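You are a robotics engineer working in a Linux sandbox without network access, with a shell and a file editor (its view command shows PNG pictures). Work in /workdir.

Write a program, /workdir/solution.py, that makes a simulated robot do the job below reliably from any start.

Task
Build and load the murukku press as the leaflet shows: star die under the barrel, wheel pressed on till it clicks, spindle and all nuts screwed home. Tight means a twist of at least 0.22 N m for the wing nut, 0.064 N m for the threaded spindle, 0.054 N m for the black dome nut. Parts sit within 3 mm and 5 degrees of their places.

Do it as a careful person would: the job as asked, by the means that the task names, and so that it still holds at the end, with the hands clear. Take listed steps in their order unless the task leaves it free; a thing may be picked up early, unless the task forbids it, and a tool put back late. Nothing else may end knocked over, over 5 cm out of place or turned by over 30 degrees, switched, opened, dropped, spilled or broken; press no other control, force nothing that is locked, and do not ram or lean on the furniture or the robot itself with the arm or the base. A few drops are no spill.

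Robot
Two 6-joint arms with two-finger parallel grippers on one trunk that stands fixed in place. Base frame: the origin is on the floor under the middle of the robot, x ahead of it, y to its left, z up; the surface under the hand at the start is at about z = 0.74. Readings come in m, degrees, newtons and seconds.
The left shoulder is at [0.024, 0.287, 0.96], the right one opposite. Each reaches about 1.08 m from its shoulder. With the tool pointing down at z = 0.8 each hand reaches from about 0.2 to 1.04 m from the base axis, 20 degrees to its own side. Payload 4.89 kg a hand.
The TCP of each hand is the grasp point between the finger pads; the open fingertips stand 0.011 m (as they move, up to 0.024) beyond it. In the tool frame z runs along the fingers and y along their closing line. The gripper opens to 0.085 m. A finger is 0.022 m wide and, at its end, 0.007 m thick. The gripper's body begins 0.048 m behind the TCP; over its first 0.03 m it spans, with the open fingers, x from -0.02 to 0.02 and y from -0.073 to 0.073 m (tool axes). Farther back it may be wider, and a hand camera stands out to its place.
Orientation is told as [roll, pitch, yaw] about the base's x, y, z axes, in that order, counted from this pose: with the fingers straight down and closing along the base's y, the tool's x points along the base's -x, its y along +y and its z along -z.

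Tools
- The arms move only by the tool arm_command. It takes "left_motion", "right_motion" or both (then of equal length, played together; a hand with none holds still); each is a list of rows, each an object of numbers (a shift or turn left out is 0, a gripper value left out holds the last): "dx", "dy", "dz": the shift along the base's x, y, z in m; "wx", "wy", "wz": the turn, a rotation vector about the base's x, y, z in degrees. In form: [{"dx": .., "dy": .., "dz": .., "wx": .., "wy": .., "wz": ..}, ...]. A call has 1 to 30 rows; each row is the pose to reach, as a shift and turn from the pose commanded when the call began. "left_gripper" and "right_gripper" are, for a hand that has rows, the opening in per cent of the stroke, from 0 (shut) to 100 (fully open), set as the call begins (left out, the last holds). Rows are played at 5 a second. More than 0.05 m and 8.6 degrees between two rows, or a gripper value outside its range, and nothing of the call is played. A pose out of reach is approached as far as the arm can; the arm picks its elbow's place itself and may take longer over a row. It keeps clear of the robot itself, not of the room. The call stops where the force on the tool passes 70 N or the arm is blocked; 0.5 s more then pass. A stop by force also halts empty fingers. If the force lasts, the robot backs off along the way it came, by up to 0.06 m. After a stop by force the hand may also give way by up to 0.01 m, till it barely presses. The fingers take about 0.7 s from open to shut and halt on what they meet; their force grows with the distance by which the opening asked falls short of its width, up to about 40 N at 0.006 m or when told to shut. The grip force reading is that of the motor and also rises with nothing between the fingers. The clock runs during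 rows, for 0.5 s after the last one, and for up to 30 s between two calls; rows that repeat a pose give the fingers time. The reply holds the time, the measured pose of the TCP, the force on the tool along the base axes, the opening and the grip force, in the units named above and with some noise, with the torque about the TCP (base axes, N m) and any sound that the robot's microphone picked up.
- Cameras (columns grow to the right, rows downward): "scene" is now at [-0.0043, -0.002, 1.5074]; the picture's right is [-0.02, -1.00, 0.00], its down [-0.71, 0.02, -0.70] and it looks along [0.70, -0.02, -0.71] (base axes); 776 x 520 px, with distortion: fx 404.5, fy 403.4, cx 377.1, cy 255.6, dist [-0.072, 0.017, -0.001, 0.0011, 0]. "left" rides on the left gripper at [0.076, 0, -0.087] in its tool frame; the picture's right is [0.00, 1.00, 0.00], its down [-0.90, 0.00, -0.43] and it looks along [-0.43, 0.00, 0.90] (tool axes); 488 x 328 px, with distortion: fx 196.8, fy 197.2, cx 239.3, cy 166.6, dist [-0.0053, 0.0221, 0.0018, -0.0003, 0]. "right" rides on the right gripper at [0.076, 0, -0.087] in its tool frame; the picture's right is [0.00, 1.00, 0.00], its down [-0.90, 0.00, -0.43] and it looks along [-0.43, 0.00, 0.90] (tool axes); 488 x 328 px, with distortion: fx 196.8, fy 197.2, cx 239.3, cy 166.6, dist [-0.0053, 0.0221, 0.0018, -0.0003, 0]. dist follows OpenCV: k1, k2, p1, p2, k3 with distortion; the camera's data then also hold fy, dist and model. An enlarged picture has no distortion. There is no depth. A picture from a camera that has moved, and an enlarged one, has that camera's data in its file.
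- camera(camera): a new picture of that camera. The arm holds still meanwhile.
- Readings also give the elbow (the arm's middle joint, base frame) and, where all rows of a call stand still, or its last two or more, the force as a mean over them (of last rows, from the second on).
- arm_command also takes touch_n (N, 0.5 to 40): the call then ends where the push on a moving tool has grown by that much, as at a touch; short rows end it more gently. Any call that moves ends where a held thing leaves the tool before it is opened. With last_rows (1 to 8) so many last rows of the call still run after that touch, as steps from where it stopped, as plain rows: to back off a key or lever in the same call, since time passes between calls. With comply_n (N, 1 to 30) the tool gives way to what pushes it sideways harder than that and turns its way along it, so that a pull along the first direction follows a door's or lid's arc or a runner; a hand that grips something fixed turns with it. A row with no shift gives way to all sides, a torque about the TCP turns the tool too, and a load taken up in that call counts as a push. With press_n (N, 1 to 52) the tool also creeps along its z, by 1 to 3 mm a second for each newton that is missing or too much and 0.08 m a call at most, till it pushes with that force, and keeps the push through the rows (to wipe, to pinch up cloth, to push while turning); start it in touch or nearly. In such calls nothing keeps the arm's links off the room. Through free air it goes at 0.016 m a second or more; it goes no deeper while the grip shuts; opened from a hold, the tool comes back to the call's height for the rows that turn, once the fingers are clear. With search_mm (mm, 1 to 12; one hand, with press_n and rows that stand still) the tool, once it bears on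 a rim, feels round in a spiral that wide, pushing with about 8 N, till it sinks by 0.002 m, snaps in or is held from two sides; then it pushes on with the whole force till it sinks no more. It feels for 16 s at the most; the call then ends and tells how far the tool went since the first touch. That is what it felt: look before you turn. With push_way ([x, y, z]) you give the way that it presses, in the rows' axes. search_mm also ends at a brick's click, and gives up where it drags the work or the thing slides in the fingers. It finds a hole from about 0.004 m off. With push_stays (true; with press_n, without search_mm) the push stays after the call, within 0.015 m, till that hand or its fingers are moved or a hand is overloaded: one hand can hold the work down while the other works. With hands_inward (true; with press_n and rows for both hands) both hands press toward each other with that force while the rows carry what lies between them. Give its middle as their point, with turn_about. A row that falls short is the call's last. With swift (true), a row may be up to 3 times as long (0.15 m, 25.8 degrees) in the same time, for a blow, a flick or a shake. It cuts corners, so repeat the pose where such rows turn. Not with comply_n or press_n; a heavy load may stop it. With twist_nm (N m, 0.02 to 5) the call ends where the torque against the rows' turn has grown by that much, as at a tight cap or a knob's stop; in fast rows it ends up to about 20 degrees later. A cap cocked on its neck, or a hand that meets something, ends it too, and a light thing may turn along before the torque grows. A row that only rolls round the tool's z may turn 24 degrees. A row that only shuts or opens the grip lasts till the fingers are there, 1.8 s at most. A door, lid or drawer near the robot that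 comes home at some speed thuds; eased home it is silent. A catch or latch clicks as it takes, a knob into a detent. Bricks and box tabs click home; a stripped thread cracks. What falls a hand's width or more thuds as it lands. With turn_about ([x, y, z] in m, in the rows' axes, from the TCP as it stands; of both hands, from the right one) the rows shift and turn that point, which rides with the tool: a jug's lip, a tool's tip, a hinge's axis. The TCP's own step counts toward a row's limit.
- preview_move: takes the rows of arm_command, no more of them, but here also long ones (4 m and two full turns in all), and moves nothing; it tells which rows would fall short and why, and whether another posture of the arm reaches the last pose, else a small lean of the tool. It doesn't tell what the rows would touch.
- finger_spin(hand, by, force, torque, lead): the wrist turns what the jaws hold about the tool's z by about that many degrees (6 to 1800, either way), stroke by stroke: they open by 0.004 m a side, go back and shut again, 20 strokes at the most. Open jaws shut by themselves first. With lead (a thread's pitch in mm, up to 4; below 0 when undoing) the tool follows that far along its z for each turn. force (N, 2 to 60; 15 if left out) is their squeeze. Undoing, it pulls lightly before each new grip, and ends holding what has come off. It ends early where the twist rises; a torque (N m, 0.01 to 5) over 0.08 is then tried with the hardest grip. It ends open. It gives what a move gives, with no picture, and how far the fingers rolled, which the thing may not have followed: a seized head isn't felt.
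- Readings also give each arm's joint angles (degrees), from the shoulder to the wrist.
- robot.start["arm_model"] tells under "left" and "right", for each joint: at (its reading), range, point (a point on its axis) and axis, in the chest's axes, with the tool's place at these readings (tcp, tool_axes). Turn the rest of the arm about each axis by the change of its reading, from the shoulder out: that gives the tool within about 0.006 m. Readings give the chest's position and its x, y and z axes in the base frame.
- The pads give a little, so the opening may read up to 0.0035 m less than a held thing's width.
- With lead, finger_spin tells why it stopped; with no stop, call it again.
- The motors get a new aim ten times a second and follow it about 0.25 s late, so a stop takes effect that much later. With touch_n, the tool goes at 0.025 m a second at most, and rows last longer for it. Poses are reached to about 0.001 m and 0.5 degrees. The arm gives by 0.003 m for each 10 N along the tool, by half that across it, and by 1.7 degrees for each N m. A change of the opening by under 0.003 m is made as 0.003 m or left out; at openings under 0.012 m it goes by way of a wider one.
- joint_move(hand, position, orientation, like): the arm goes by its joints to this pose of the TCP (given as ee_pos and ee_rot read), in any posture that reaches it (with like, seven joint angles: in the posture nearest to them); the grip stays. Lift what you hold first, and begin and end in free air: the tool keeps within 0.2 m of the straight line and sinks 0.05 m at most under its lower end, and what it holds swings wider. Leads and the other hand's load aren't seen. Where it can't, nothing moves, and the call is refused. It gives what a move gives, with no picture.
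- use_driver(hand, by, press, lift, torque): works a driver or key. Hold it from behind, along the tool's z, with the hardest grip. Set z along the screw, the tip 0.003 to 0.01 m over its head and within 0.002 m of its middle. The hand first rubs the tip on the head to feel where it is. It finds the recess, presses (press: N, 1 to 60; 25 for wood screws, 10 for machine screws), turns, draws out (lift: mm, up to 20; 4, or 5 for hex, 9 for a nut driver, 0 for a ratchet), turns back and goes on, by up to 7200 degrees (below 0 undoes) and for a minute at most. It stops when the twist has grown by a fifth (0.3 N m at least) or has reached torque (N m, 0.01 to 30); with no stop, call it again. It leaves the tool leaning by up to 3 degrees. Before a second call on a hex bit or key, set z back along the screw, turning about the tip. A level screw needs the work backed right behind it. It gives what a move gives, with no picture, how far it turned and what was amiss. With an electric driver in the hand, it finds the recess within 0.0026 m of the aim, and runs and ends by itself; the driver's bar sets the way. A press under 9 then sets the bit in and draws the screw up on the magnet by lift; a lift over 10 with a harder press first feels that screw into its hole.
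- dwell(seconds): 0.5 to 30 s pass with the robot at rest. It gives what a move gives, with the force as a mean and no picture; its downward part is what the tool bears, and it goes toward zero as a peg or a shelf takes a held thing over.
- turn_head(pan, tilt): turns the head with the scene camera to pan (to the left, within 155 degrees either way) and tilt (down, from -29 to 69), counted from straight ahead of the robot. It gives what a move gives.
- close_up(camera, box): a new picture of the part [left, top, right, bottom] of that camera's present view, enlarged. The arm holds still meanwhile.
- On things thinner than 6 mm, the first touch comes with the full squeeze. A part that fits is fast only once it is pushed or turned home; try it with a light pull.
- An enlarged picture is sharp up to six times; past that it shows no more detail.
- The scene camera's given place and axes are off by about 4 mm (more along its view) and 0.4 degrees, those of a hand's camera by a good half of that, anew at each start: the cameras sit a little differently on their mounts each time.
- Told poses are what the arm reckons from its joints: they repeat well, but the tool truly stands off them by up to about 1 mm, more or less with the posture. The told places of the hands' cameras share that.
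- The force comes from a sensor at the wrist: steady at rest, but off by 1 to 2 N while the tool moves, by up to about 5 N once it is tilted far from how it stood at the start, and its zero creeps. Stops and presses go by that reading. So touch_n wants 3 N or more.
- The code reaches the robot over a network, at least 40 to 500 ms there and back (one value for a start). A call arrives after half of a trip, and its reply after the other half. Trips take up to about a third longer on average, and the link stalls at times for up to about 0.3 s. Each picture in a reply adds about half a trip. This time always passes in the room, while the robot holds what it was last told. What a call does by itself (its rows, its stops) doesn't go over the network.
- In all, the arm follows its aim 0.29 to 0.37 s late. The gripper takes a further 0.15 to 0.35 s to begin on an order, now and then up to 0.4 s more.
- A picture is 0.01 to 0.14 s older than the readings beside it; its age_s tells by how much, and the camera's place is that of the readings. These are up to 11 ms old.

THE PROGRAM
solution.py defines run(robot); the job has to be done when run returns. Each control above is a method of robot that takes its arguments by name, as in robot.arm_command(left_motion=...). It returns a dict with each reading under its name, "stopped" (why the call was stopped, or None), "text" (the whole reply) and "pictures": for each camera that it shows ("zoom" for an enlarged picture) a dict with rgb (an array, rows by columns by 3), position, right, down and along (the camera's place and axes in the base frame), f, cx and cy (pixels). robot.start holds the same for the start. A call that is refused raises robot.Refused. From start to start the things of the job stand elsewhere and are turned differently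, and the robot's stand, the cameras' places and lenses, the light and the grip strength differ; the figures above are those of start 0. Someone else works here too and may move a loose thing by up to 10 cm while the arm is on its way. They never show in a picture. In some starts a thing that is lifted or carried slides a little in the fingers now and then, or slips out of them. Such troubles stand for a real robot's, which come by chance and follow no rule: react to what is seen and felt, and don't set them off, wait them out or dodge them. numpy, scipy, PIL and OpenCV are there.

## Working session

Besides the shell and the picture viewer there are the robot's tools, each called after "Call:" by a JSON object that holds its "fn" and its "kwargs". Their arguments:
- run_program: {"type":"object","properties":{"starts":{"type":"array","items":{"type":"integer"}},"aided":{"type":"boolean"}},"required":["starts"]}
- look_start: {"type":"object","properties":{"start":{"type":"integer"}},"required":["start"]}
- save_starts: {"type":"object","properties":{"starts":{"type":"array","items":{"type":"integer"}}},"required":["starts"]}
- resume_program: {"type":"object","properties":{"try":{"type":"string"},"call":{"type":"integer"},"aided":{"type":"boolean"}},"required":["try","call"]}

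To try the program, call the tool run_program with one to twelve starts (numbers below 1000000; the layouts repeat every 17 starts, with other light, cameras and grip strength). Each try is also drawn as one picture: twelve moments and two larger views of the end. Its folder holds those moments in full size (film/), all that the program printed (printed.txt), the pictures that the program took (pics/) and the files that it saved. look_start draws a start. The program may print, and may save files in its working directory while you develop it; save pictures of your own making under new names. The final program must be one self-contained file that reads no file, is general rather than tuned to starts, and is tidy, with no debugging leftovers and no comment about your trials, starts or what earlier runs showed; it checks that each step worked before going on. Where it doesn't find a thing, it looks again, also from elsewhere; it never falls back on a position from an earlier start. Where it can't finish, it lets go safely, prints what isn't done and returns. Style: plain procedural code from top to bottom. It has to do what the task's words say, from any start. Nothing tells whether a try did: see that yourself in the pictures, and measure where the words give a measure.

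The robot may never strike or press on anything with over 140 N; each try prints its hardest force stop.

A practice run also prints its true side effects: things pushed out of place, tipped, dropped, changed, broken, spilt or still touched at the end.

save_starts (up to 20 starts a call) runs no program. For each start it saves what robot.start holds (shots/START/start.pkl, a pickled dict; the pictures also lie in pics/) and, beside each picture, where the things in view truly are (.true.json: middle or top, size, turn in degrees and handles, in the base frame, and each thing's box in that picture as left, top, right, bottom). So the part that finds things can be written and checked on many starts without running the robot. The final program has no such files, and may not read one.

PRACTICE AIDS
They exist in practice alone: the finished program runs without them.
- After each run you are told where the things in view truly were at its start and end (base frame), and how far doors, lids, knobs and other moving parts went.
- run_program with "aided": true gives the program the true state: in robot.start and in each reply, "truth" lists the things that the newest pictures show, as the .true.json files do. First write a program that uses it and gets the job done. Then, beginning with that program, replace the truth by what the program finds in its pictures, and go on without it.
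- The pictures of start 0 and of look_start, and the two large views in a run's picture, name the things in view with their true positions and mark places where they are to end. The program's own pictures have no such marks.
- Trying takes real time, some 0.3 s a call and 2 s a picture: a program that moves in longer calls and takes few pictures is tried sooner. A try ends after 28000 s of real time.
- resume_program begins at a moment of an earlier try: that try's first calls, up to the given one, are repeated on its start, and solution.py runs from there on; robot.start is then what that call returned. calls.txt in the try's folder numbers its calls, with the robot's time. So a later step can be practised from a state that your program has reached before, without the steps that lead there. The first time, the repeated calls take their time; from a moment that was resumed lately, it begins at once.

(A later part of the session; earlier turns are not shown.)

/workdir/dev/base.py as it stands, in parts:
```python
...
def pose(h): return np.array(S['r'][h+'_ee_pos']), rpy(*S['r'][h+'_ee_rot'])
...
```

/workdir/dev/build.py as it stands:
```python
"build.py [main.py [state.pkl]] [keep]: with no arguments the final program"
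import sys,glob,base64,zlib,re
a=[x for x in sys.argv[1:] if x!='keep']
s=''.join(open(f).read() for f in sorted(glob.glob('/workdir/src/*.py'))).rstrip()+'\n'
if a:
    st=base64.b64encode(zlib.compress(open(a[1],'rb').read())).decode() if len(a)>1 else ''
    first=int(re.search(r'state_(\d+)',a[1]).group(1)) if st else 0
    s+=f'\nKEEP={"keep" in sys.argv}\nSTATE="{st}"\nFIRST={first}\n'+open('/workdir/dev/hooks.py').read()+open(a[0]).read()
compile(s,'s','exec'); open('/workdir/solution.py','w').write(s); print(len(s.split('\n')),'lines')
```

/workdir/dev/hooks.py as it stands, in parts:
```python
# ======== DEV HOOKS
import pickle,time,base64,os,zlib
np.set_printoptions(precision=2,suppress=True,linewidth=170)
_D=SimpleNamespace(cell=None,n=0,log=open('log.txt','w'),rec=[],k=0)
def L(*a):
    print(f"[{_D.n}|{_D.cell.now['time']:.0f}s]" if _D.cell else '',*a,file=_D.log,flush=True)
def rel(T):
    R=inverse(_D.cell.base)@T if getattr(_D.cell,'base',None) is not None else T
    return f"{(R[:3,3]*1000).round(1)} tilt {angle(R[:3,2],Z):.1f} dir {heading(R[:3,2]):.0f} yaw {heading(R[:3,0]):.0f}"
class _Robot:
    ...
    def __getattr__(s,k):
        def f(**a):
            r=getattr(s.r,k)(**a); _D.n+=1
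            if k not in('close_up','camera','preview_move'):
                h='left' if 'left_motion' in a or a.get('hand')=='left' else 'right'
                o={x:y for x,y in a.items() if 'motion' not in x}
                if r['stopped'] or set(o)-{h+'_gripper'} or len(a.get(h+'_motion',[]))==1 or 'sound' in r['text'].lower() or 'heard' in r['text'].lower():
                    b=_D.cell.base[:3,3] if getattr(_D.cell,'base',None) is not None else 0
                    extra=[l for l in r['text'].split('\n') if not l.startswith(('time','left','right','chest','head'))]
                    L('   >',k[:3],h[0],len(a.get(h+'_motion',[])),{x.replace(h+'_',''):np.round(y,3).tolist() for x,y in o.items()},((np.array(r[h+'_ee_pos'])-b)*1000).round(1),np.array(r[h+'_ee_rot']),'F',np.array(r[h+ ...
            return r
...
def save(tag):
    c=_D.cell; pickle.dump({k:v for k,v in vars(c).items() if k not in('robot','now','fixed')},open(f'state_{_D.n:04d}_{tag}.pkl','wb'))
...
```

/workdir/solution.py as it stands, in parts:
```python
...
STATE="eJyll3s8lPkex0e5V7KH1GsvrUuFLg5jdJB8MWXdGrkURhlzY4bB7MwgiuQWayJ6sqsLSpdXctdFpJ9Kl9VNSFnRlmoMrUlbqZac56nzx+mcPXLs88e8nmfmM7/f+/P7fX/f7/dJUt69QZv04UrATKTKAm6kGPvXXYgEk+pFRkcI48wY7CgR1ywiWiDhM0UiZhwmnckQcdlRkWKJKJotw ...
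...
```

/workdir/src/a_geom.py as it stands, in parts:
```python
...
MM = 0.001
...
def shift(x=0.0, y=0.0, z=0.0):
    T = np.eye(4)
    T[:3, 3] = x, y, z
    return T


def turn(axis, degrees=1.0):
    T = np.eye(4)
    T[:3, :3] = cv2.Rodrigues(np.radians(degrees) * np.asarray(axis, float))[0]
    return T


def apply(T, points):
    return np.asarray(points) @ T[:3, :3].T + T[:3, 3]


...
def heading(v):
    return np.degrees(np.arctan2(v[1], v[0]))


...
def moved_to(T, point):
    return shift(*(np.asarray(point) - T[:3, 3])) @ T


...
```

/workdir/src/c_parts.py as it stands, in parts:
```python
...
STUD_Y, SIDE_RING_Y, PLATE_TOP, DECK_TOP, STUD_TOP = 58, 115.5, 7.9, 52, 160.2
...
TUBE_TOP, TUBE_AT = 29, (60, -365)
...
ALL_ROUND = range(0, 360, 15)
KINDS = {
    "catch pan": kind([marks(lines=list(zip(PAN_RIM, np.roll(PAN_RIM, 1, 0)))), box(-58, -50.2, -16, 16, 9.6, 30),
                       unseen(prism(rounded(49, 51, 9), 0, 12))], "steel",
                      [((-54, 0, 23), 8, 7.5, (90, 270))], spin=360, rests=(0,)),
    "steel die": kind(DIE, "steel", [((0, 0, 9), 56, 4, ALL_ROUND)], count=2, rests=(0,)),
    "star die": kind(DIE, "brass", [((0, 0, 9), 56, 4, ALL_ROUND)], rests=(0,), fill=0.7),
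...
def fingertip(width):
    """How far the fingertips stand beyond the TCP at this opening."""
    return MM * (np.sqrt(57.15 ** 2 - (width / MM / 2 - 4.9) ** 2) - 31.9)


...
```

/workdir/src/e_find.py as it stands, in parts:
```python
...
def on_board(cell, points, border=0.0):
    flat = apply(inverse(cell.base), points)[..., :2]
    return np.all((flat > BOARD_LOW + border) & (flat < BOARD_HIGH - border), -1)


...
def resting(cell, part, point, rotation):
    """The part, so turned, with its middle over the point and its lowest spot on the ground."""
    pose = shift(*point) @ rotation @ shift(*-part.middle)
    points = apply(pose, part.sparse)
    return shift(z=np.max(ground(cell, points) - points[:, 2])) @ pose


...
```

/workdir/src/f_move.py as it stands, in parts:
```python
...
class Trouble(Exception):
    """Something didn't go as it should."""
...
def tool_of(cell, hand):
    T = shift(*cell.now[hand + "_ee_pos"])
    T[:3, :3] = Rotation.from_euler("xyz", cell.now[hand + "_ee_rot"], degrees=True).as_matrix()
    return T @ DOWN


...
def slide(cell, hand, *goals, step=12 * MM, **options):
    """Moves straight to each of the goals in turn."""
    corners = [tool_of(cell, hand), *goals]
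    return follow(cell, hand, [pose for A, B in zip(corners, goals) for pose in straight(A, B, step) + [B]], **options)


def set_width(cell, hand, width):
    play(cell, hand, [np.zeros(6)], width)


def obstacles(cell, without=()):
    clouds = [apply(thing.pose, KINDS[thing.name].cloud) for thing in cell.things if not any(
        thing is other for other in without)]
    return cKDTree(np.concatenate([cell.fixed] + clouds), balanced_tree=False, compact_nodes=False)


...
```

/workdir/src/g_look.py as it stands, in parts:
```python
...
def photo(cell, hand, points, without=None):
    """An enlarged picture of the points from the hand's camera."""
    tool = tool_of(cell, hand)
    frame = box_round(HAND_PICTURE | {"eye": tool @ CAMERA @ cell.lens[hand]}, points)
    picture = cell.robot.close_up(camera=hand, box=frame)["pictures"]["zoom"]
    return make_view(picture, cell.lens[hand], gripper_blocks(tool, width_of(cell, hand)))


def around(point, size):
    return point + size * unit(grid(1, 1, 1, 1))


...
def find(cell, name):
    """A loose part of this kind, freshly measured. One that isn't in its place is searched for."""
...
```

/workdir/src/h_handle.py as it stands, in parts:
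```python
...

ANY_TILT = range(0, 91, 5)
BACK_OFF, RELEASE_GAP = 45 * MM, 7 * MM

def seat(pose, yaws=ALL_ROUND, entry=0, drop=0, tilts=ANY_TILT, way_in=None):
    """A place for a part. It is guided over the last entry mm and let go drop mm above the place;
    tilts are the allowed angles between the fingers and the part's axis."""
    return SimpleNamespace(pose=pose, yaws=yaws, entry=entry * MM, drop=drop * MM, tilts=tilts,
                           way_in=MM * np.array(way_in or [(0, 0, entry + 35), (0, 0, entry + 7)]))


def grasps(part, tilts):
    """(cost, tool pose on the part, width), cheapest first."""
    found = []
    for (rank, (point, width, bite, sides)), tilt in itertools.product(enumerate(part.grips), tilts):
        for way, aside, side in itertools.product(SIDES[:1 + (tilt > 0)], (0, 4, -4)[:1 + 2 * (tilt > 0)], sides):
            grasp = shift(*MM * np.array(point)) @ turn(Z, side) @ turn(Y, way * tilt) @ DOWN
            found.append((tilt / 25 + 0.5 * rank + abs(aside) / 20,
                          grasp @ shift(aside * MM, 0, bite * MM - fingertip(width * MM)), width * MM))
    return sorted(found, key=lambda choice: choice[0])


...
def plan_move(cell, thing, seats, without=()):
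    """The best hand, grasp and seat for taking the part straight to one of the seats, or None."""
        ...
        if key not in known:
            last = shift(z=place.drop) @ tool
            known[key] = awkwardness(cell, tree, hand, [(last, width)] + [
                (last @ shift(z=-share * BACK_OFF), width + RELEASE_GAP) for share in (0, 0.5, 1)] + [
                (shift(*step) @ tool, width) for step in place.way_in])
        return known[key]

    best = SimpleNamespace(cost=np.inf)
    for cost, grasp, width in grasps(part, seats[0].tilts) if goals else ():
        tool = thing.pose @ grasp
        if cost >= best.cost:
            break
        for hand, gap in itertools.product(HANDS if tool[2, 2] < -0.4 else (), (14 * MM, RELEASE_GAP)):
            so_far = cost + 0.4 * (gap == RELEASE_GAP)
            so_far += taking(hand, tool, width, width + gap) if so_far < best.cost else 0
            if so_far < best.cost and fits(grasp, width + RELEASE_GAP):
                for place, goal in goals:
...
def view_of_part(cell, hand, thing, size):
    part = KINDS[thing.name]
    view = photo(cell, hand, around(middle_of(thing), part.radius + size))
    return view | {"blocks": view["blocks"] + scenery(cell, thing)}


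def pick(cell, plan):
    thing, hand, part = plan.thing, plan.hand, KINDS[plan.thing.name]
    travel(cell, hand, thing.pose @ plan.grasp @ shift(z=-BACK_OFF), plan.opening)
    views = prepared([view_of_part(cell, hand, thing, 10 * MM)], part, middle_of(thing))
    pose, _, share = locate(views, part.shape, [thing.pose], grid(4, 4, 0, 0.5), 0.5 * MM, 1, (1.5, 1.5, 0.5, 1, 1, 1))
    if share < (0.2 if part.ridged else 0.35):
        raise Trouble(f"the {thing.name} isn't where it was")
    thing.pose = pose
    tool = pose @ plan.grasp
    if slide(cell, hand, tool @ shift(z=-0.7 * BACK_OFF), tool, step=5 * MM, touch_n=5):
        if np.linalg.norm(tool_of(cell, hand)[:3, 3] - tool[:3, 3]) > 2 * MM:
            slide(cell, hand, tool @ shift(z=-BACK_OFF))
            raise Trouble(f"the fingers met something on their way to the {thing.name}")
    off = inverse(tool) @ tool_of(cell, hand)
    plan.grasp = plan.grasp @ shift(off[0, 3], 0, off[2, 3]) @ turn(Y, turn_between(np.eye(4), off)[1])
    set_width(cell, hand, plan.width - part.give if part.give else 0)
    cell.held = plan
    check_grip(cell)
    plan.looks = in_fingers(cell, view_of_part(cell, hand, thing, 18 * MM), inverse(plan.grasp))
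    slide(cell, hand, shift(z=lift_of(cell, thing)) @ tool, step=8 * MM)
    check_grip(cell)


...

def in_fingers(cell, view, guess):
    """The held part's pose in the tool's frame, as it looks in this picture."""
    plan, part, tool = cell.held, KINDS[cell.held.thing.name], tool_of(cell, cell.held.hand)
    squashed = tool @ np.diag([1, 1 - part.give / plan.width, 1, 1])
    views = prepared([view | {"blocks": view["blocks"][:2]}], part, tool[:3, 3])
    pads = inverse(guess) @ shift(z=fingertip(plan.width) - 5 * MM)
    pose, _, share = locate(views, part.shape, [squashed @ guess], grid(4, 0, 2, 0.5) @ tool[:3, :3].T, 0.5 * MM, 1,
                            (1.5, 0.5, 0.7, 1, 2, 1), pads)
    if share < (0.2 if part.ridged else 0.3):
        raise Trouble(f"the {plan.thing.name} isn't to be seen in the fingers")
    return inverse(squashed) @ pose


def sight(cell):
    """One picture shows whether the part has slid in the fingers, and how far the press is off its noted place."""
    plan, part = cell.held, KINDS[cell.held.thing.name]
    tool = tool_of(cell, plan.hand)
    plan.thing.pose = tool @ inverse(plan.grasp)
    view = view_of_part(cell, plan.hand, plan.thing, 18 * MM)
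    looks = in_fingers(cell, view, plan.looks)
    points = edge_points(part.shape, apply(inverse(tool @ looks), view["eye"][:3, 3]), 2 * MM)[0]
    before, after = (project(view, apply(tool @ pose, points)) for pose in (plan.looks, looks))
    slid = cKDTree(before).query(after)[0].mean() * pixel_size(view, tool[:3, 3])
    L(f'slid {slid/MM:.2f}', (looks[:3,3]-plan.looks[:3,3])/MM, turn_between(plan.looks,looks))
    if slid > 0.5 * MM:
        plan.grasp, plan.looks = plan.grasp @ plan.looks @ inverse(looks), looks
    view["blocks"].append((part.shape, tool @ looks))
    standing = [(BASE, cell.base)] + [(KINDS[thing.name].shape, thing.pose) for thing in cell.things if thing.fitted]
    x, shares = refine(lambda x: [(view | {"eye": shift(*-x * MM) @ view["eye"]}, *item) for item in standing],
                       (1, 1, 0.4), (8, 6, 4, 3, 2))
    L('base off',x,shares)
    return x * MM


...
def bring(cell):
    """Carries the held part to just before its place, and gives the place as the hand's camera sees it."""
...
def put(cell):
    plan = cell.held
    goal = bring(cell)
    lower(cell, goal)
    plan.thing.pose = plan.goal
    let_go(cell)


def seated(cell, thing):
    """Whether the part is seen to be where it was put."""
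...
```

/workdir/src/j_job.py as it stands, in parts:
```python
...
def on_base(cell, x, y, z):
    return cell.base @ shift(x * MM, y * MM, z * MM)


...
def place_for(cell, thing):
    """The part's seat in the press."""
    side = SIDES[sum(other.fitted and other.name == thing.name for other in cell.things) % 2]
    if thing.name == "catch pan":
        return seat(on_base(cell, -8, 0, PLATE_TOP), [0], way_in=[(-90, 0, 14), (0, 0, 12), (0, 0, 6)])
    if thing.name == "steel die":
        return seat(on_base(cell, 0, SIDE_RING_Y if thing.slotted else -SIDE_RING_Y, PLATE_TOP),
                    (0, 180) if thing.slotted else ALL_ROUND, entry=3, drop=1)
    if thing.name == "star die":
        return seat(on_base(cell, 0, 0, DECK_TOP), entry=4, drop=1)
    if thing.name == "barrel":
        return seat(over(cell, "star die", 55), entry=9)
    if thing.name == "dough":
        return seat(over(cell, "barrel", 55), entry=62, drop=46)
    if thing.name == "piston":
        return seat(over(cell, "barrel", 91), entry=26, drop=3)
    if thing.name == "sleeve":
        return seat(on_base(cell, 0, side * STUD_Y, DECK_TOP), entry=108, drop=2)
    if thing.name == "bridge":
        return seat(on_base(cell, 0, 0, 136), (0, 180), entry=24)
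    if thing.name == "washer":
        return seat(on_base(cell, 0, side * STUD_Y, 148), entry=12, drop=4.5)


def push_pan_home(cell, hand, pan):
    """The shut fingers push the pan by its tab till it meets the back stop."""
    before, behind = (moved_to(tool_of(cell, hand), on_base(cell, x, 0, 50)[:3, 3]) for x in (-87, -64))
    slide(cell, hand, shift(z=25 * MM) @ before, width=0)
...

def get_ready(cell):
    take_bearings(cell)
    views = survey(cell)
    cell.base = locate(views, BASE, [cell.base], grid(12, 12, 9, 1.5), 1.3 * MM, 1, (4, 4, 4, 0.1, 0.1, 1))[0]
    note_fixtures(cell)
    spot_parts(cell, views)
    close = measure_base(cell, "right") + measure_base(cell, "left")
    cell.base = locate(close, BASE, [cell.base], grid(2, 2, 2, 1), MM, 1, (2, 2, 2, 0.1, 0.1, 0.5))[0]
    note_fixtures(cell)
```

View /workdir/v/m.png

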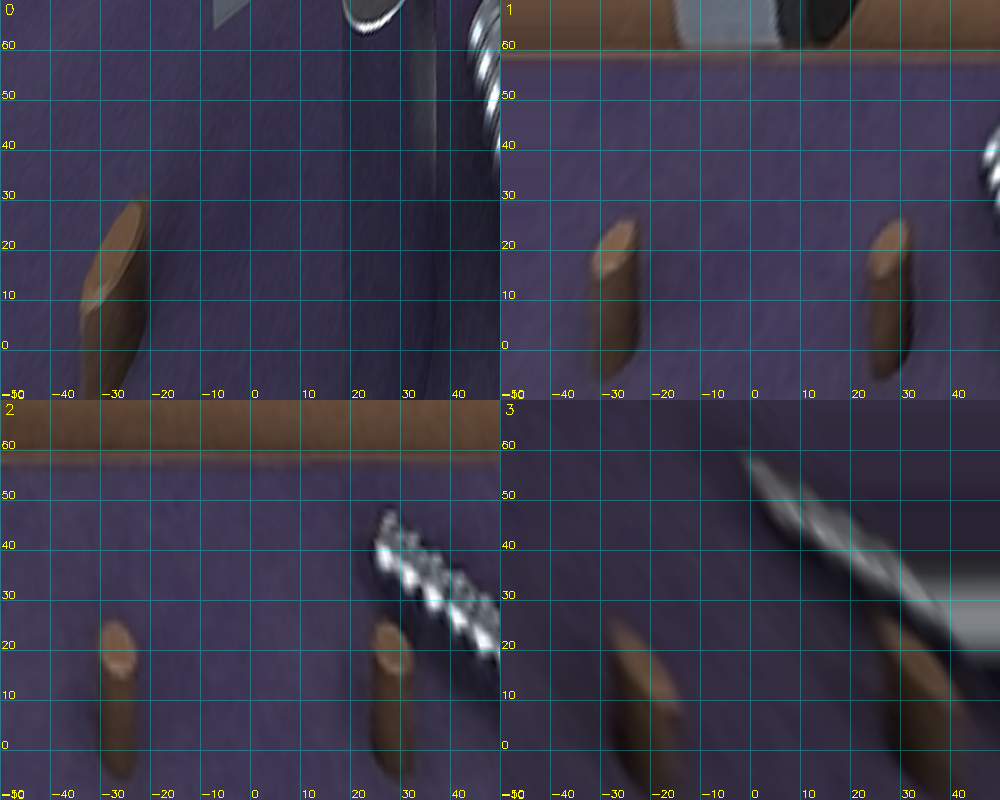

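```bash
cd /workdir
python3 - <<'E'
p='src/j_job.py'; s=open(p).read()
s=s.replace('def get_ready(cell):','''def free_spots(cell, thing):
    """A few clear places on the front of the board, away from the pan's way in."""
    radius, tree = KINDS[thing.name].radius, obstacles(cell, [thing])
    spots = MM * np.array([(x, y, 0) for x in range(-200, -90, 15) for y in range(-390, 391, 15)])
    if not any(other.fitted for other in cell.things):
        spots = spots[np.abs(spots[:, 1]) > radius + 80 * MM]
    spots = apply(cell.base, spots)
    spots = spots[on_board(cell, spots, radius + 10 * MM)]
    room = tree.query(spots + 10 * MM * Z)[0] - radius
    merit = np.minimum(room, 60 * MM) - 0.05 * np.linalg.norm(spots - thing.pose[:3, 3], axis=1)
    chosen = []
    for i in np.argsort(-merit):
        if room[i] > 15 * MM and all(np.linalg.norm(spots[i] - other) > 0.1 for other in chosen):
            chosen.append(spots[i])
    return chosen[:3]


def upright_seats(cell, thing):
    if thing.name == "spindle":
        return [seat(on_base(cell, *TUBE_AT, 0), entry=TUBE_TOP)]
    return [seat(moved_to(cell.base, spot), range(0, 360, 30)) for spot in free_spots(cell, thing)]


def lying_seats(cell, thing):
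    """Places at which the part lies as it does now, but with its top toward the robot."""
    rotation = turn(Z, 180 - heading(thing.pose[:3, 2])) @ moved_to(thing.pose, (0, 0, 0))
    return [seat(resting(cell, KINDS[thing.name], spot, turn(Z, yaw) @ rotation), [0])
            for spot in free_spots(cell, thing) for yaw in (0, 40, -40)]


def set_down(cell, thing, seats):
    """Takes a loose part to one of the seats; False if there is no way."""
    plan = plan_move(cell, thing, seats) if seats else None
    if plan:
        L('setdown plan',plan.hand,f'{plan.cost:.2f}',rel(thing.pose@plan.grasp),'->',rel(plan.goal@plan.grasp))
        pick(cell, plan)
        put(cell)
    return bool(plan)


def take_up(cell, name):
    """Takes up a part in a grasp that suits its seat, after standing it up if need be."""
    for _ in range(4):
        thing = find(cell, name)
        plan = plan_move(cell, thing, [place_for(cell, thing)])
        if plan:
            L('plan',plan.hand,f'{plan.cost:.2f}',rel(thing.pose@plan.grasp),'->',rel(plan.goal@plan.grasp))
            pick(cell, plan)
            return plan
        if not set_down(cell, thing, upright_seats(cell, thing)) and not set_down(cell, thing, lying_seats(cell, thing)):
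            break
    raise Trouble(f"there is no way to take the {name}")


def recover(cell):
    """After trouble: frees the hand and takes it up, out of the way."""
    plan = cell.held
    if plan:
        cell.held = None
        set_width(cell, plan.hand, plan.width + RELEASE_GAP)


def get_ready(cell):''')
s=s.replace('''        return seat(on_base(cell, 0, side * STUD_Y, 148), entry=12, drop=4.5)
''','''        return seat(on_base(cell, 0, side * STUD_Y, 148), entry=12, drop=4.5)
    if thing.name == "wing nut":
        return seat(on_base(cell, 0, side * STUD_Y, 155), entry=5, tilts=[0])
    if thing.name == "spindle":
        return seat(on_base(cell, 0, 0, 150), entry=8, tilts=(0, 5, 10, 15))
''')
open(p,'w').write(s)
p='src/h_handle.py'; s=open(p).read()
s=s.replace('ANY_TILT = range(0, 91, 5)','ANY_TILT, SMALL_TILT = range(0, 91, 5), range(0, 31, 5)')
open(p,'w').write(s)
E
cat > dev/m1.py <<'E'
ORDER=["catch pan","steel die","steel die","star die","barrel","dough","piston","sleeve","sleeve","bridge","washer","washer"]
def dev_main(cell):
    if not STATE:
        get_ready(cell)
        for t in cell.things: L(t.name,rel(t.pose))
        save('ready')
    for name in ORDER[sum(t.fitted for t in cell.things):]:
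      for attempt in range(3):
        L('=====',name)
        try:
            plan=take_up(cell,name); thing=plan.thing; put(cell)
            if name=='catch pan': push_pan_home(cell,plan.hand,thing)
            L('seated',seated(cell,thing)); thing.fitted=True
            save(name.replace(' ','')); break
        except Trouble as e:
            L('TROUBLE',e); recover(cell)
      else: return
    plan=take_up(cell,'wing nut'); save('nutheld')
E
python3 dev/build.py dev/m1.py runs/014_start0/state_0172_piston.pkl keep
```

```text
1442 lines
```

Call:
{"fn": "resume_program", "kwargs": {"try": "014_start0", "call": 172}}

```text
start 0: the program ran to its end; ended at 617 s after 132 calls; force stops 0; side effects: none; picture: runs/016_start0/film.png
truly, at the start (base frame, m): catch pan middle [0.639, 0.227, 0.767], turned 93.0 degrees; brass star die middle [0.596, -0.018, 0.758], turned -88.0 degrees; spare steel die middle [0.699, 0.103, 0.758], turned 6.0 degrees; spare steel die middle [0.793, -0.435, 0.756], turned 137.0 degrees; brass barrel middle [0.775, 0.423, 0.783], turned -137.0 degrees; dough log middle [0.604, 0.371, 0.77], turned -42.0 degrees; piston middle [0.904, 0.127, 0.77], turned -93.0 degrees; green bridge bar middle [0.765, 0.295, 0.773], turned -90.0 degrees; pillar sleeve middle [0.865, -0.21, 0.794], turned -90.0 degrees; thick washer middle [0.785, -0.21, 0.763], turned -90.0 degrees; pillar sleeve middle [0.865, -0.265, 0.794], turned -90.0 degrees; thick washer middle [0.785, -0.265, 0.763], turned -90.0 degrees; wing nut middle [0.601, -0.318, 0.76], turned 54.0 degrees; wing nut middle [0.718, -0.395, 0.76], turned -171.0 degrees; threaded spindle middle [0.856, -0.307, 0.763], turned -17.0 degrees; red hand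 wheel middle [0.597, -0.182, 0.761], turned -10.0 degrees
truly, at the end (base frame, m): catch pan middle [0.802, -0.001, 0.775], turned -90.0 degrees; brass star die middle [0.806, 0.0, 0.81], turned -92.0 degrees; spare steel die middle [0.805, 0.116, 0.766], turned 89.0 degrees; spare steel die middle [0.805, -0.116, 0.766], turned 169.0 degrees; brass barrel middle [0.805, 0.0, 0.838], turned -137.0 degrees; piston middle [0.805, 0.0, 0.861], turned -93.0 degrees; green bridge bar middle [0.806, 0.0, 0.899], turned -90.0 degrees; pillar sleeve middle [0.805, 0.058, 0.846], turned -90.0 degrees; thick washer middle [0.806, 0.058, 0.901], turned -90.0 degrees; pillar sleeve middle [0.805, -0.058, 0.846], turned -87.0 degrees; thick washer middle [0.805, -0.058, 0.901], turned -91.0 degrees; wing nut middle [0.601, -0.318, 0.76], turned 54.0 degrees; wing nut middle [0.64, -0.11, 0.762], turned 161.0 degrees; threaded spindle middle [0.856, -0.307, 0.763], turned -17.0 degrees; red hand wheel middle [0.597, -0.182, 0.761], turned -10.0 degrees; black dome nut middle [0.689, -0.111, 0.76], turned -144.0 degrees
 File "solution.py", line 1125, in pick
    raise Trouble(f"the {thing.name} isn't where it was")
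<run_path>.Trouble: the wing nut isn't where it was
```

```bash
cd /workdir && W=400 dev/lg 016 | grep -v "touch_n': 5\|'gripper'"
```

```text
[172|351s] ===== sleeve
[177|362s] locate inspect sleeve [ 60.6 -210.3 -0.7] tilt 0.3 dir 176 yaw 0 share 0.69 moved 0.6mm 0.2deg 0.7s
[177|362s] plan right 0.86 [ 57.3 -210.3 87.2] tilt 169.7 dir -0 yaw -180 -> [ -2.8 58. 139.9] tilt 170.0 dir 0 yaw 180
[179|370s] locate pick sleeve [ 60.4 -210.2 -0.8] tilt 0.2 dir 174 yaw 0 share 0.81 moved 0.2mm 0.1deg 0.0s
[182|375s] locate in_fingers sleeve [ 60.6 -210.3 -1.9] tilt 0.5 dir -7 yaw 0 share 0.76 moved 1.3mm 0.8deg 0.0s
[185|380s] locate in_fingers sleeve [ -0.2 57.6 192.4] tilt 1.5 dir 3 yaw 0 share 0.87 moved 1.4mm 0.6deg 0.0s
[185|380s] slid 0.22 [-0.61 0.17 1.3 ] [-0.05 0.62 0.01]
[185|380s] base off [ 0.15 -0.32 -0.08] [0.69 0. 0.87 0. 0.82 0.75 0.88 0.83]
[187|382s] > arm r 6 {'touch_n': 4} [ -3. 57.6 242. ] [ -0.2 -10.3 0.3] F [ 1. 0.3 -1.1] T [-0.04 0.14 -0.01] w 15.9 40.1 
[188|384s] > arm r 27 {'touch_n': 10} [ -2.4 57.8 141.8] [ -0.2 -10.3 0.3] F [ 0.6 0.5 -0.7] T [-0.07 0.11 -0.01] w 15.9 39.4 
[194|398s] locate seated sleeve [ 0.3 57.9 50.5] tilt 0.1 dir -80 yaw -0 share 0.77 moved 1.6mm 0.1deg 0.1s
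[194|398s] seated True
[194|398s] ===== sleeve
[198|403s] locate inspect sleeve [ 60.4 -265.2 -0.9] tilt 0.4 dir 157 yaw 0 share 0.64 moved 0.5mm 0.3deg 0.7s
[198|403s] plan right 0.41 [ 59.9 -265. 87.3] tilt 179.6 dir -23 yaw -150 -> [ -0. -58. 140.2] tilt 180.0 dir -178 yaw -150
[200|408s] locate pick sleeve [ 60.2 -265.4 -0.8] tilt 0.2 dir 177 yaw 0 share 0.74 moved 0.3mm 0.2deg 0.0s
[203|412s] locate in_fingers sleeve [ 60.7 -265.3 -2.3] tilt 0.4 dir -20 yaw 0 share 0.71 moved 1.5mm 0.6deg 0.0s
[206|417s] locate in_fingers sleeve [ 0.2 -56.9 192.2] tilt 1.1 dir -9 yaw -0 share 0.76 moved 1.4mm 0.5deg 0.0s
[206|417s] slid 0.31 [-0.18 0.58 1.31] [-0.29 0.44 -0.02]
[206|417s] base off [-0.11 -0.35 -0.18] [0.7 0.84 0.9 0.83 0. 0.8 0.78 0.92 0.82]
[208|420s] > arm r 6 {'touch_n': 4} [ -0.2 -58.6 241.1] [ 0.1 0.3 30.2] F [ 0.5 0. -0.1] T [0. 0.07 0.02] w 15.9 39.9 
[209|422s] > arm r 26 {'touch_n': 10} [ 0.1 -58.4 141.8] [ 0.1 0.3 30.2] F [ 0.8 0. -0.6] T [-0.01 0.11 0.02] w 15.9 40.0 
[215|435s] locate seated sleeve [ -0.3 -58.1 51.1] tilt 0.0 dir 90 yaw 0 share 0.65 moved 1.0mm 0.0deg 0.1s
[215|435s] seated True
[215|435s] ===== bridge
[220|446s] locate inspect bridge [-40.1 294.9 10.4] tilt 0.8 dir -176 yaw 0 share 0.84 moved 10.6mm 0.8deg 0.9s
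[220|446s] plan left 0.03 [-40.5 294.9 36.7] tilt 179.2 dir 4 yaw 90 -> [ 0. -0. 162.4] tilt 180.0 dir -178 yaw 90
[222|451s] locate pick bridge [-40. 294.7 10.6] tilt 0.7 dir -176 yaw -0 share 0.86 moved 0.3mm 0.1deg 0.1s
[225|456s] locate in_fingers bridge [-39.6 294.4 9.7] tilt 0.5 dir 150 yaw -0 share 0.81 moved 1.1mm 0.1deg 0.0s
[228|462s] locate in_fingers bridge [ 0.1 -1.8 192.3] tilt 0.2 dir 124 yaw -0 share 0.70 moved 1.3mm 0.3deg 0.0s
[228|462s] slid 0.51 [-1.01 0.21 0.81] [ 0.14 -0.28 0.06]
[228|462s] base off [ 0.12 -0.13 0.06] [0.69 0. 0. 0.83 0. 0. 0.79 0. 0. 0. ]
[230|465s] > arm l 6 {'touch_n': 4} [ 0.2 1.8 188.9] [ 0.2 0.4 -90.2] F [-0.5 -0.1 -1.6] T [ 0.02 -0.09 -0.01] w 30.0 39.9 stopped in row 5 (left hand): TOUCH
[231|466s] > arm l 3 {'press_n': 8, 'search_mm': 5, 'push_way': [0, 0, -1]} [ -0.5 0. 163.1] [ 0.4 1. -89.6] F [-0.8 0.1 1.5] T [-0.04 -0.09 0.01] w 30.0 39.4 the left tool went since the first touch: [-0.0005, -0.0007, -0.0122] stopped in row 3 (left hand): it sank and bears again, or is held from two sides; the commanded pose is now the measured one
[237|484s] locate seated bridge [ -0.4 0.4 136.7] tilt 0.3 dir 146 yaw 0 share 0.77 moved 0.9mm 0.3deg 0.1s
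[237|484s] seated True
[237|484s] ===== washer
[242|495s] locate inspect washer [ -20.1 -210.1 9.8] tilt 0.7 dir 158 yaw 0 share 0.81 moved 10.1mm 0.7deg 0.1s
[242|495s] plan right 1.10 [ -22.3 -210. 32.9] tilt 174.3 dir -3 yaw -180 -> [ -1.9 58. 171.1] tilt 175.0 dir -0 yaw 180
[244|503s] locate pick washer [ -19.9 -210. 9.7] tilt 0.8 dir 166 yaw 0 share 0.74 moved 0.3mm 0.1deg 0.0s
[247|508s] locate in_fingers washer [ -18.2 -210. 7.9] tilt 0.3 dir 170 yaw -0 share 0.72 moved 2.5mm 0.5deg 0.0s
[250|514s] locate in_fingers washer [ 2.7 57.7 191.7] tilt 0.2 dir 125 yaw 0 share 0.63 moved 2.0mm 0.5deg 0.0s
[250|514s] slid 0.25 [-0.94 -0.02 1.8 ] [-0.1 -0.44 0.01]
[250|514s] base off [ 0.09 0.14 -0.2 ] [0.65 0. 0. 0.84 0. 0. 0. 0. 0. 0. 0. ]
[252|516s] > arm r 6 {'touch_n': 4} [ -1.5 58.4 176.9] [ 0.3 -4.6 0. ] F [0.4 0.5 0.2] T [-0.07 0.07 0.01] w 20.0 39.7 
[253|518s] > arm r 2 {'touch_n': 10} [ -1.2 58.3 175.1] [ 0.3 -4.6 0. ] F [1. 0.1 0.1] T [-0.01 0.15 0.02] w 20.0 40.0 
[259|527s] locate seated washer [ 0.7 58.6 147.6] tilt 2.0 dir -29 yaw 0 share 0.81 moved 1.1mm 2.0deg 0.1s
[259|527s] seated True
[259|527s] ===== washer
[263|532s] locate inspect washer [ -20.1 -265. 10.2] tilt 0.6 dir -180 yaw 0 share 0.83 moved 10.5mm 0.6deg 0.1s
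[263|532s] plan right 0.88 [ -20.4 -265.1 33.4] tilt 179.4 dir 0 yaw -180 -> [ 0. -58. 171.2] tilt 180.0 dir -178 yaw 180
[265|538s] locate pick washer [ -20.4 -265.1 10.1] tilt 0.3 dir -168 yaw 0 share 0.74 moved 0.2mm 0.3deg 0.0s
[268|543s] locate in_fingers washer [ -19. -265. 8.4] tilt 0.1 dir 53 yaw 0 share 0.68 moved 2.5mm 0.5deg 0.0s
[271|548s] locate in_fingers washer [ 2.2 -57.9 190.5] tilt 0.2 dir -74 yaw 0 share 0.58 moved 2.5mm 0.5deg 0.0s
[271|548s] slid 0.15 [-1.49 0.08 1.95] [ 0.1 -0.53 -0.01]
[271|548s] base off [ 0.21 -0.34 -0.26] [0.55 0. 0. 0.79 0. 0. 0. 0. 0. 0. 0. 0. ]
[273|551s] > arm r 6 {'touch_n': 4} [ 0.4 -58.6 183.3] [-0.2 0.3 0.1] F [-0.7 1. -0.1] T [-0.04 0.19 0. ] w 20.0 40.0 stopped in row 5 (right hand): TOUCH
[274|552s] > arm r 3 {'press_n': 8, 'search_mm': 5, 'push_way': [0, 0, -1]} [ -0.8 -58.7 172.1] [ 0.3 -0.5 -0.4] F [1.5 1.2 1.8] T [-0.04 0.09 0.01] w 20.0 39.4 the right tool went since the first touch: [-0.0013, -0.0003, 0.0001] stopped in row 3 (right hand): it sank and bears again, or is held from two sides; the commanded pose is now the measured one
[280|567s] locate seated washer [ 0.1 -58.5 147.1] tilt 0.2 dir 149 yaw -0 share 0.81 moved 1.1mm 0.2deg 0.1s
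[280|567s] seated True
[284|572s] locate inspect wing nut [ -85.5 -405.2 8.4] tilt 90.6 dir 99 yaw -171 share 0.78 moved 12.7mm 90.6deg 1.3s
[284|572s] setdown plan right 3.93 [ -90.1 -376.5 22.3] tilt 124.4 dir -81 yaw -82 -> [-192.1 -57.4 28.9] tilt 145.0 dir 60 yaw -120
[287|581s] locate pick wing nut [ -85.2 -406.1 8.3] tilt 90.7 dir 99 yaw -171 share 0.80 moved 1.0mm 0.2deg 0.0s
[290|586s] locate in_fingers wing nut [ -84.7 -407.1 6.8] tilt 90.0 dir 99 yaw -171 share 0.78 moved 2.0mm 0.9deg 0.0s
[293|593s] locate in_fingers wing nut [-183.3 -42.4 34.9] tilt 1.5 dir -97 yaw 150 share 0.70 moved 2.1mm 0.6deg 0.0s
[293|593s] slid 0.66 [-1.91 0.05 0.95] [-0.2 -0.49 0.23]
[293|593s] base off [-0.55 -0.2 -0.38] [0.76 0. 0. 0. 0. 0. 0.3 0. 0. 0. 0. 0. 0. ]
[295|595s] > arm r 4 {'touch_n': 4} [-193.9 -59.9 27.6] [ -0.6 -34.7 60.5] F [1.1 2.4 2.6] T [-0.23 0.12 0.02] w 36.4 39.8 
[301|606s] locate inspect wing nut [-186.7 -47.3 0.2] tilt 0.1 dir 29 yaw 149 share 0.73 moved 2.9mm 0.1deg 1.3s
[301|606s] plan left 0.53 [-186.7 -47.3 34.9] tilt 179.9 dir -151 yaw -121 -> [ 0. 58. 189.7] tilt 180.0 dir -178 yaw -120
[304|616s] locate pick wing nut [-184.1 -49.3 0.3] tilt 0.1 dir 27 yaw 149 share 0.02 moved 3.3mm 0.0deg 0.0s
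[304|616s] Traceback (most recent call last):
 File "solution.py", line 1420, in run
 File "solution.py", line 1441, in dev_main
 File "solution.py", line 1343, in take_up
 File "solution.py", line 1125, in pick
<run_path>.Trouble: the wing nut isn't where it was
```

```bash
cd /workdir && python3 - <<'E'
p='src/h_handle.py'; s=open(p).read()
s=s.replace("looks = in_fingers(cell, view, plan.looks)","looks = in_fingers(cell, view)")
s=s.replace("plan.looks = in_fingers(cell, view_of_part(cell, hand, thing, 18 * MM), inverse(plan.grasp))","plan.looks = in_fingers(cell, view_of_part(cell, hand, thing, 18 * MM))")
s=s.replace("def in_fingers(cell, view, guess):","def in_fingers(cell, view):")
s=s.replace("    pads = inverse(guess) @ shift(z=fingertip(plan.width) - 5 * MM)\n","    guess, pads = inverse(plan.grasp), plan.grasp @ shift(z=fingertip(plan.width) - 5 * MM)\n")
s=s.replace("if slid > 0.5 * MM:","if slid > 0.6 * MM:")
open(p,'w').write(s)
p='dev/hooks.py'; s=open(p).read()
s=s.replace("            if k not in('close_up'","            if k=='arm_command': print(_D.n,json.dumps([a,{x:r[x] for x in r if x.endswith(('ee_pos','ee_rot','stopped','text'))}]),file=_D.moves,flush=True)\n            if k not in('close_up'")
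s=s.replace("import pickle,time,base64,os,zlib","import pickle,time,base64,os,zlib,json").replace("rec=[],k=0)","rec=[],k=0,moves=open('moves.txt','w'))")
open(p,'w').write(s)
E
cat > dev/x1.py <<'E'
def retry(f,*a):
    for i in range(3):
        try: return f(*a)
        except Trouble as e: L('TROUBLE',e); recover(a[0])
def dev_main(cell):
    plan=retry(take_up,cell,'wing nut'); hand=plan.hand
    goal=bring(cell); plan.goal=goal; save('nutover')
    photo(cell,hand,around(goal[:3,3],0.035))
    slide(cell,hand,shift(z=-6*MM)@goal@plan.grasp,step=2*MM,touch_n=4); L('nut at',rel(tool_of(cell,hand)@inverse(plan.grasp)),cell.now[hand+'_joint angles'])
    photo(cell,hand,around(goal[:3,3],0.035)); save('nuton')
E
ls runs/016_start0/*.pkl; python3 dev/build.py dev/x1.py runs/016_start0/state_0280_washer.pkl keep
```

```text
runs/016_start0/rec.pkl
runs/016_start0/state_0194_sleeve.pkl
runs/016_start0/state_0215_sleeve.pkl
runs/016_start0/state_0237_bridge.pkl
runs/016_start0/state_0259_washer.pkl
runs/016_start0/state_0280_washer.pkl
1435 lines
```

Call:
{"fn": "resume_program", "kwargs": {"try": "016_start0", "call": 280}}

```text
start 0: the program ran to its end; ended at 657 s after 35 calls; force stops 0; side effects: murukku nut1 is still touched; picture: runs/017_start0/film.png
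truly, at the start (base frame, m): catch pan middle [0.639, 0.227, 0.767], turned 93.0 degrees; brass star die middle [0.596, -0.018, 0.758], turned -88.0 degrees; spare steel die middle [0.699, 0.103, 0.758], turned 6.0 degrees; spare steel die middle [0.793, -0.435, 0.756], turned 137.0 degrees; brass barrel middle [0.775, 0.423, 0.783], turned -137.0 degrees; dough log middle [0.604, 0.371, 0.77], turned -42.0 degrees; piston middle [0.904, 0.127, 0.77], turned -93.0 degrees; green bridge bar middle [0.765, 0.295, 0.773], turned -90.0 degrees; pillar sleeve middle [0.865, -0.21, 0.794], turned -90.0 degrees; thick washer middle [0.785, -0.21, 0.763], turned -90.0 degrees; pillar sleeve middle [0.865, -0.265, 0.794], turned -90.0 degrees; thick washer middle [0.785, -0.265, 0.763], turned -90.0 degrees; wing nut middle [0.601, -0.318, 0.76], turned 54.0 degrees; wing nut middle [0.718, -0.395, 0.76], turned -171.0 degrees; threaded spindle middle [0.856, -0.307, 0.763], turned -17.0 degrees; red hand wheel middle [0.597, -0.182, 0.761], turned -10.0 degrees
truly, at the end (base frame, m): catch pan middle [0.802, -0.001, 0.775], turned -90.0 degrees; brass star die middle [0.806, 0.0, 0.81], turned -92.0 degrees; spare steel die middle [0.805, 0.116, 0.766], turned 89.0 degrees; spare steel die middle [0.805, -0.116, 0.766], turned 169.0 degrees; brass barrel middle [0.805, 0.0, 0.838], turned -136.0 degrees; piston middle [0.805, 0.0, 0.859], turned -94.0 degrees; green bridge bar middle [0.765, 0.295, 0.773], turned -90.0 degrees; pillar sleeve middle [0.805, 0.058, 0.846], turned -90.0 degrees; thick washer middle [0.785, -0.21, 0.763], turned -90.0 degrees; pillar sleeve middle [0.805, -0.058, 0.846], turned -79.0 degrees; thick washer middle [0.785, -0.265, 0.763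], turned -90.0 degrees; wing nut middle [0.601, -0.318, 0.76], turned 54.0 degrees; wing nut middle [0.805, 0.058, 0.92], turned 135.0 degrees; threaded spindle middle [0.856, -0.307, 0.763], turned -17.0 degrees; red hand wheel middle [0.597, -0.182, 0.761], turned -10.0 degrees; black dome nut middle [0.689, -0.111, 0.76], turned -144.0 degrees
```

```bash
cd /workdir && W=400 dev/lg 017 | grep -v "touch_n': 5\|'gripper'"; ls runs/017_start0/pics | tail -6; tail -1 runs/017_start0/moves.txt | cut -c1-50; tail -1 runs/017_start0/moves.txt | grep -o '"text.*'
```

```text
[285|596s] locate inspect wing nut [ -85.5 -405.2 8.6] tilt 90.7 dir 99 yaw -171 share 0.74 moved 12.9mm 90.7deg 1.4s
[285|596s] setdown plan right 3.89 [ -90.2 -376.5 22.5] tilt 124.3 dir -81 yaw -81 -> [-192.1 -57.4 28.9] tilt 145.0 dir 60 yaw -120
[288|605s] locate pick wing nut [ -85. -405.7 8.5] tilt 90.8 dir 99 yaw -171 share 0.80 moved 0.7mm 0.2deg 0.1s
[291|611s] locate in_fingers wing nut [ -84.4 -406.9 7.5] tilt 89.8 dir 98 yaw -172 share 0.77 moved 1.7mm 1.1deg 0.0s
[294|617s] locate in_fingers wing nut [-184. -43.5 34.5] tilt 1.0 dir -64 yaw 150 share 0.79 moved 2.4mm 1.2deg 0.0s
[294|617s] slid 0.70 [-1.55 -0.01 0.29] [-0.29 0.13 -0.09]
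[294|617s] base off [-0.55 -0.4 -0.41] [0.76 0. 0. 0. 0. 0. 0.34 0. 0. 0. 0. 0. 0. ]
[296|620s] > arm r 4 {'touch_n': 4} [-193.3 -58.5 28.5] [ -0.7 -35. 59.9] F [1.1 2.1 0.8] T [-0.25 0.11 0. ] w 36.4 39.9 stopped in row 4 (right hand): TOUCH
[302|630s] locate inspect wing nut [-185.1 -45.7 -1.1] tilt 0.4 dir -76 yaw 149 share 0.69 moved 1.2mm 0.5deg 1.7s
[302|630s] plan left 0.53 [-185. -46. 33.6] tilt 179.6 dir 104 yaw -121 -> [ 0. 58. 189.7] tilt 180.0 dir -178 yaw -135
[305|641s] locate pick wing nut [-185.7 -44.9 -1. ] tilt 0.7 dir -91 yaw 149 share 0.64 moved 1.0mm 0.3deg 0.1s
[308|647s] locate in_fingers wing nut [-185.4 -43.7 -2.5] tilt 0.8 dir -76 yaw 149 share 0.61 moved 2.0mm 0.1deg 0.0s
[311|652s] locate in_fingers wing nut [ 0.6 59.1 193.1] tilt 1.3 dir 44 yaw 135 share 0.72 moved 2.0mm 1.4deg 0.0s
[311|652s] slid 0.11 [ 0.32 -0.01 0.13] [0.12 1.3 0.05]
[311|652s] base off [-0.72 0.14 0.06] [0.68 0. 0. 0.19 0.35 0. 0. 0. 0. 0.79 0. 0. 0. ]
[314|654s] > arm l 11 {'touch_n': 4} [ -0.1 58.3 192. ] [-0.3 0.1 44.8] F [-0.5 0.3 1.8] T [ 0. -0.15 0.01] w 36.4 39.1 stopped in row 7 (left hand): TOUCH
[314|656s] nut at [ -0. 58.3 157. ] tilt 0.4 dir 136 yaw 135 [16.5, 50.3, 0.0, 46.4, 96.9, 89.8, 61.3]
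361_zoom.json
361_zoom.png
363_zoom.json
363_zoom.png
365_zoom.json
365_zoom.png
314 [{"touch_n": 4, "left_motion": [{"dx": -3.9322
"text": "time: 656.5\nleft_ee_pos: [0.8054, 0.0583, 0.9441]\nleft_ee_rot: [-0.3, 0.1, 44.8]\nleft_force: [-0.5, 0.3, 1.8]\nleft_torque: [0.0, -0.15, 0.01]\nleft_width: 0.0364\nleft_grasp_force: 39.1\nleft_joint angles: [16.5, 50.3, 0.0, 46.4, 96.9, 89.8, 61.3]\nleft_elbow: [0.3721, 0.3199, 1.231]\nright_ee_pos: [0.4194, -0.5496, 1.1202]\nright_ee_rot: [0.2, 0.2, 0.1]\nright_force: [0.7, 0.4, 0.1]\nright_torque: [-0.05, 0.1, 0.01]\nright_width: 0.0848\nright_grasp_force: 0.2\nright_joint angles: [-40.4, -18.2, 0.0, 108.3, 89.8, 90.0, -40.5]\nright_elbow: [-0.0369, -0.329, 1.364]\nleft joints allow a turn about the tool's z of: [230.0, -110.0]\nchest position: [-0.0001, 0.0001, 0.9599]\nchest axes: [[1.0, 0.0, 0.0], [0.0, 1.0, 0.0], [0.0, 0.0, 1.0]]\nhead pan, tilt: [-1.4, 45.5]\nstopped in row 7 (left hand): the force on the tool changed by as much as was asked; the commanded pose now lies on the row's line, as far along as the tool got", "left_ee_pos": [0.8054, 0.0583, 0.9441], "left_ee_rot": [-0.3, 0.1, 44.8], "right_ee_pos": [0.4194, -0.5496, 1.1202], "right_ee_rot": [0.2, 0.2, 0.1]}]
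```

```bash
cd /workdir && python3 - <<'E'
p='src/h_handle.py'; s=open(p).read()
s=s.replace("def seat(pose, yaws=ALL_ROUND, entry=0, drop=0, tilts=ANY_TILT, way_in=None):","def seat(pose, yaws=ALL_ROUND, entry=0, drop=0, tilts=SMALL_TILT, grips=None, way_in=None):")
s=s.replace("drop=drop * MM, tilts=tilts,\n","drop=drop * MM, tilts=tilts, grips=grips,\n")
s=s.replace("def grasps(part, tilts):","def grasps(part, place):").replace("enumerate(part.grips), tilts)","enumerate(part.grips[:place.grips]), place.tilts)")
s=s.replace("grasps(part, seats[0].tilts)","grasps(part, seats[0])")
open(p,'w').write(s)
p='src/j_job.py'; s=open(p).read()
s=s.replace("entry=5, tilts=[0])","entry=5, tilts=[0], grips=1)")
s=s.replace("entry=TUBE_TOP)]","entry=TUBE_TOP, tilts=ANY_TILT)]").replace("range(0, 360, 30)) for spot","range(0, 360, 30), tilts=ANY_TILT) for spot").replace("@ rotation), [0])","@ rotation), [0], tilts=ANY_TILT)")
open(p,'w').write(s)
p='dev/m1.py'; s=open(p).read()
s=s.replace("    plan=take_up(cell,'wing nut'); save('nutheld')\n","""    plan=retry(take_up,cell,'wing nut'); hand=plan.hand
    plan.goal=bring(cell); save('nutover')
def retry(f,*a):
    for i in range(3):
        try: return f(*a)
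        except Trouble as e: L('TROUBLE',e); recover(a[0])
""")
open(p,'w').write(s)
E
python3 dev/build.py dev/m1.py
```

```text
1448 lines
```

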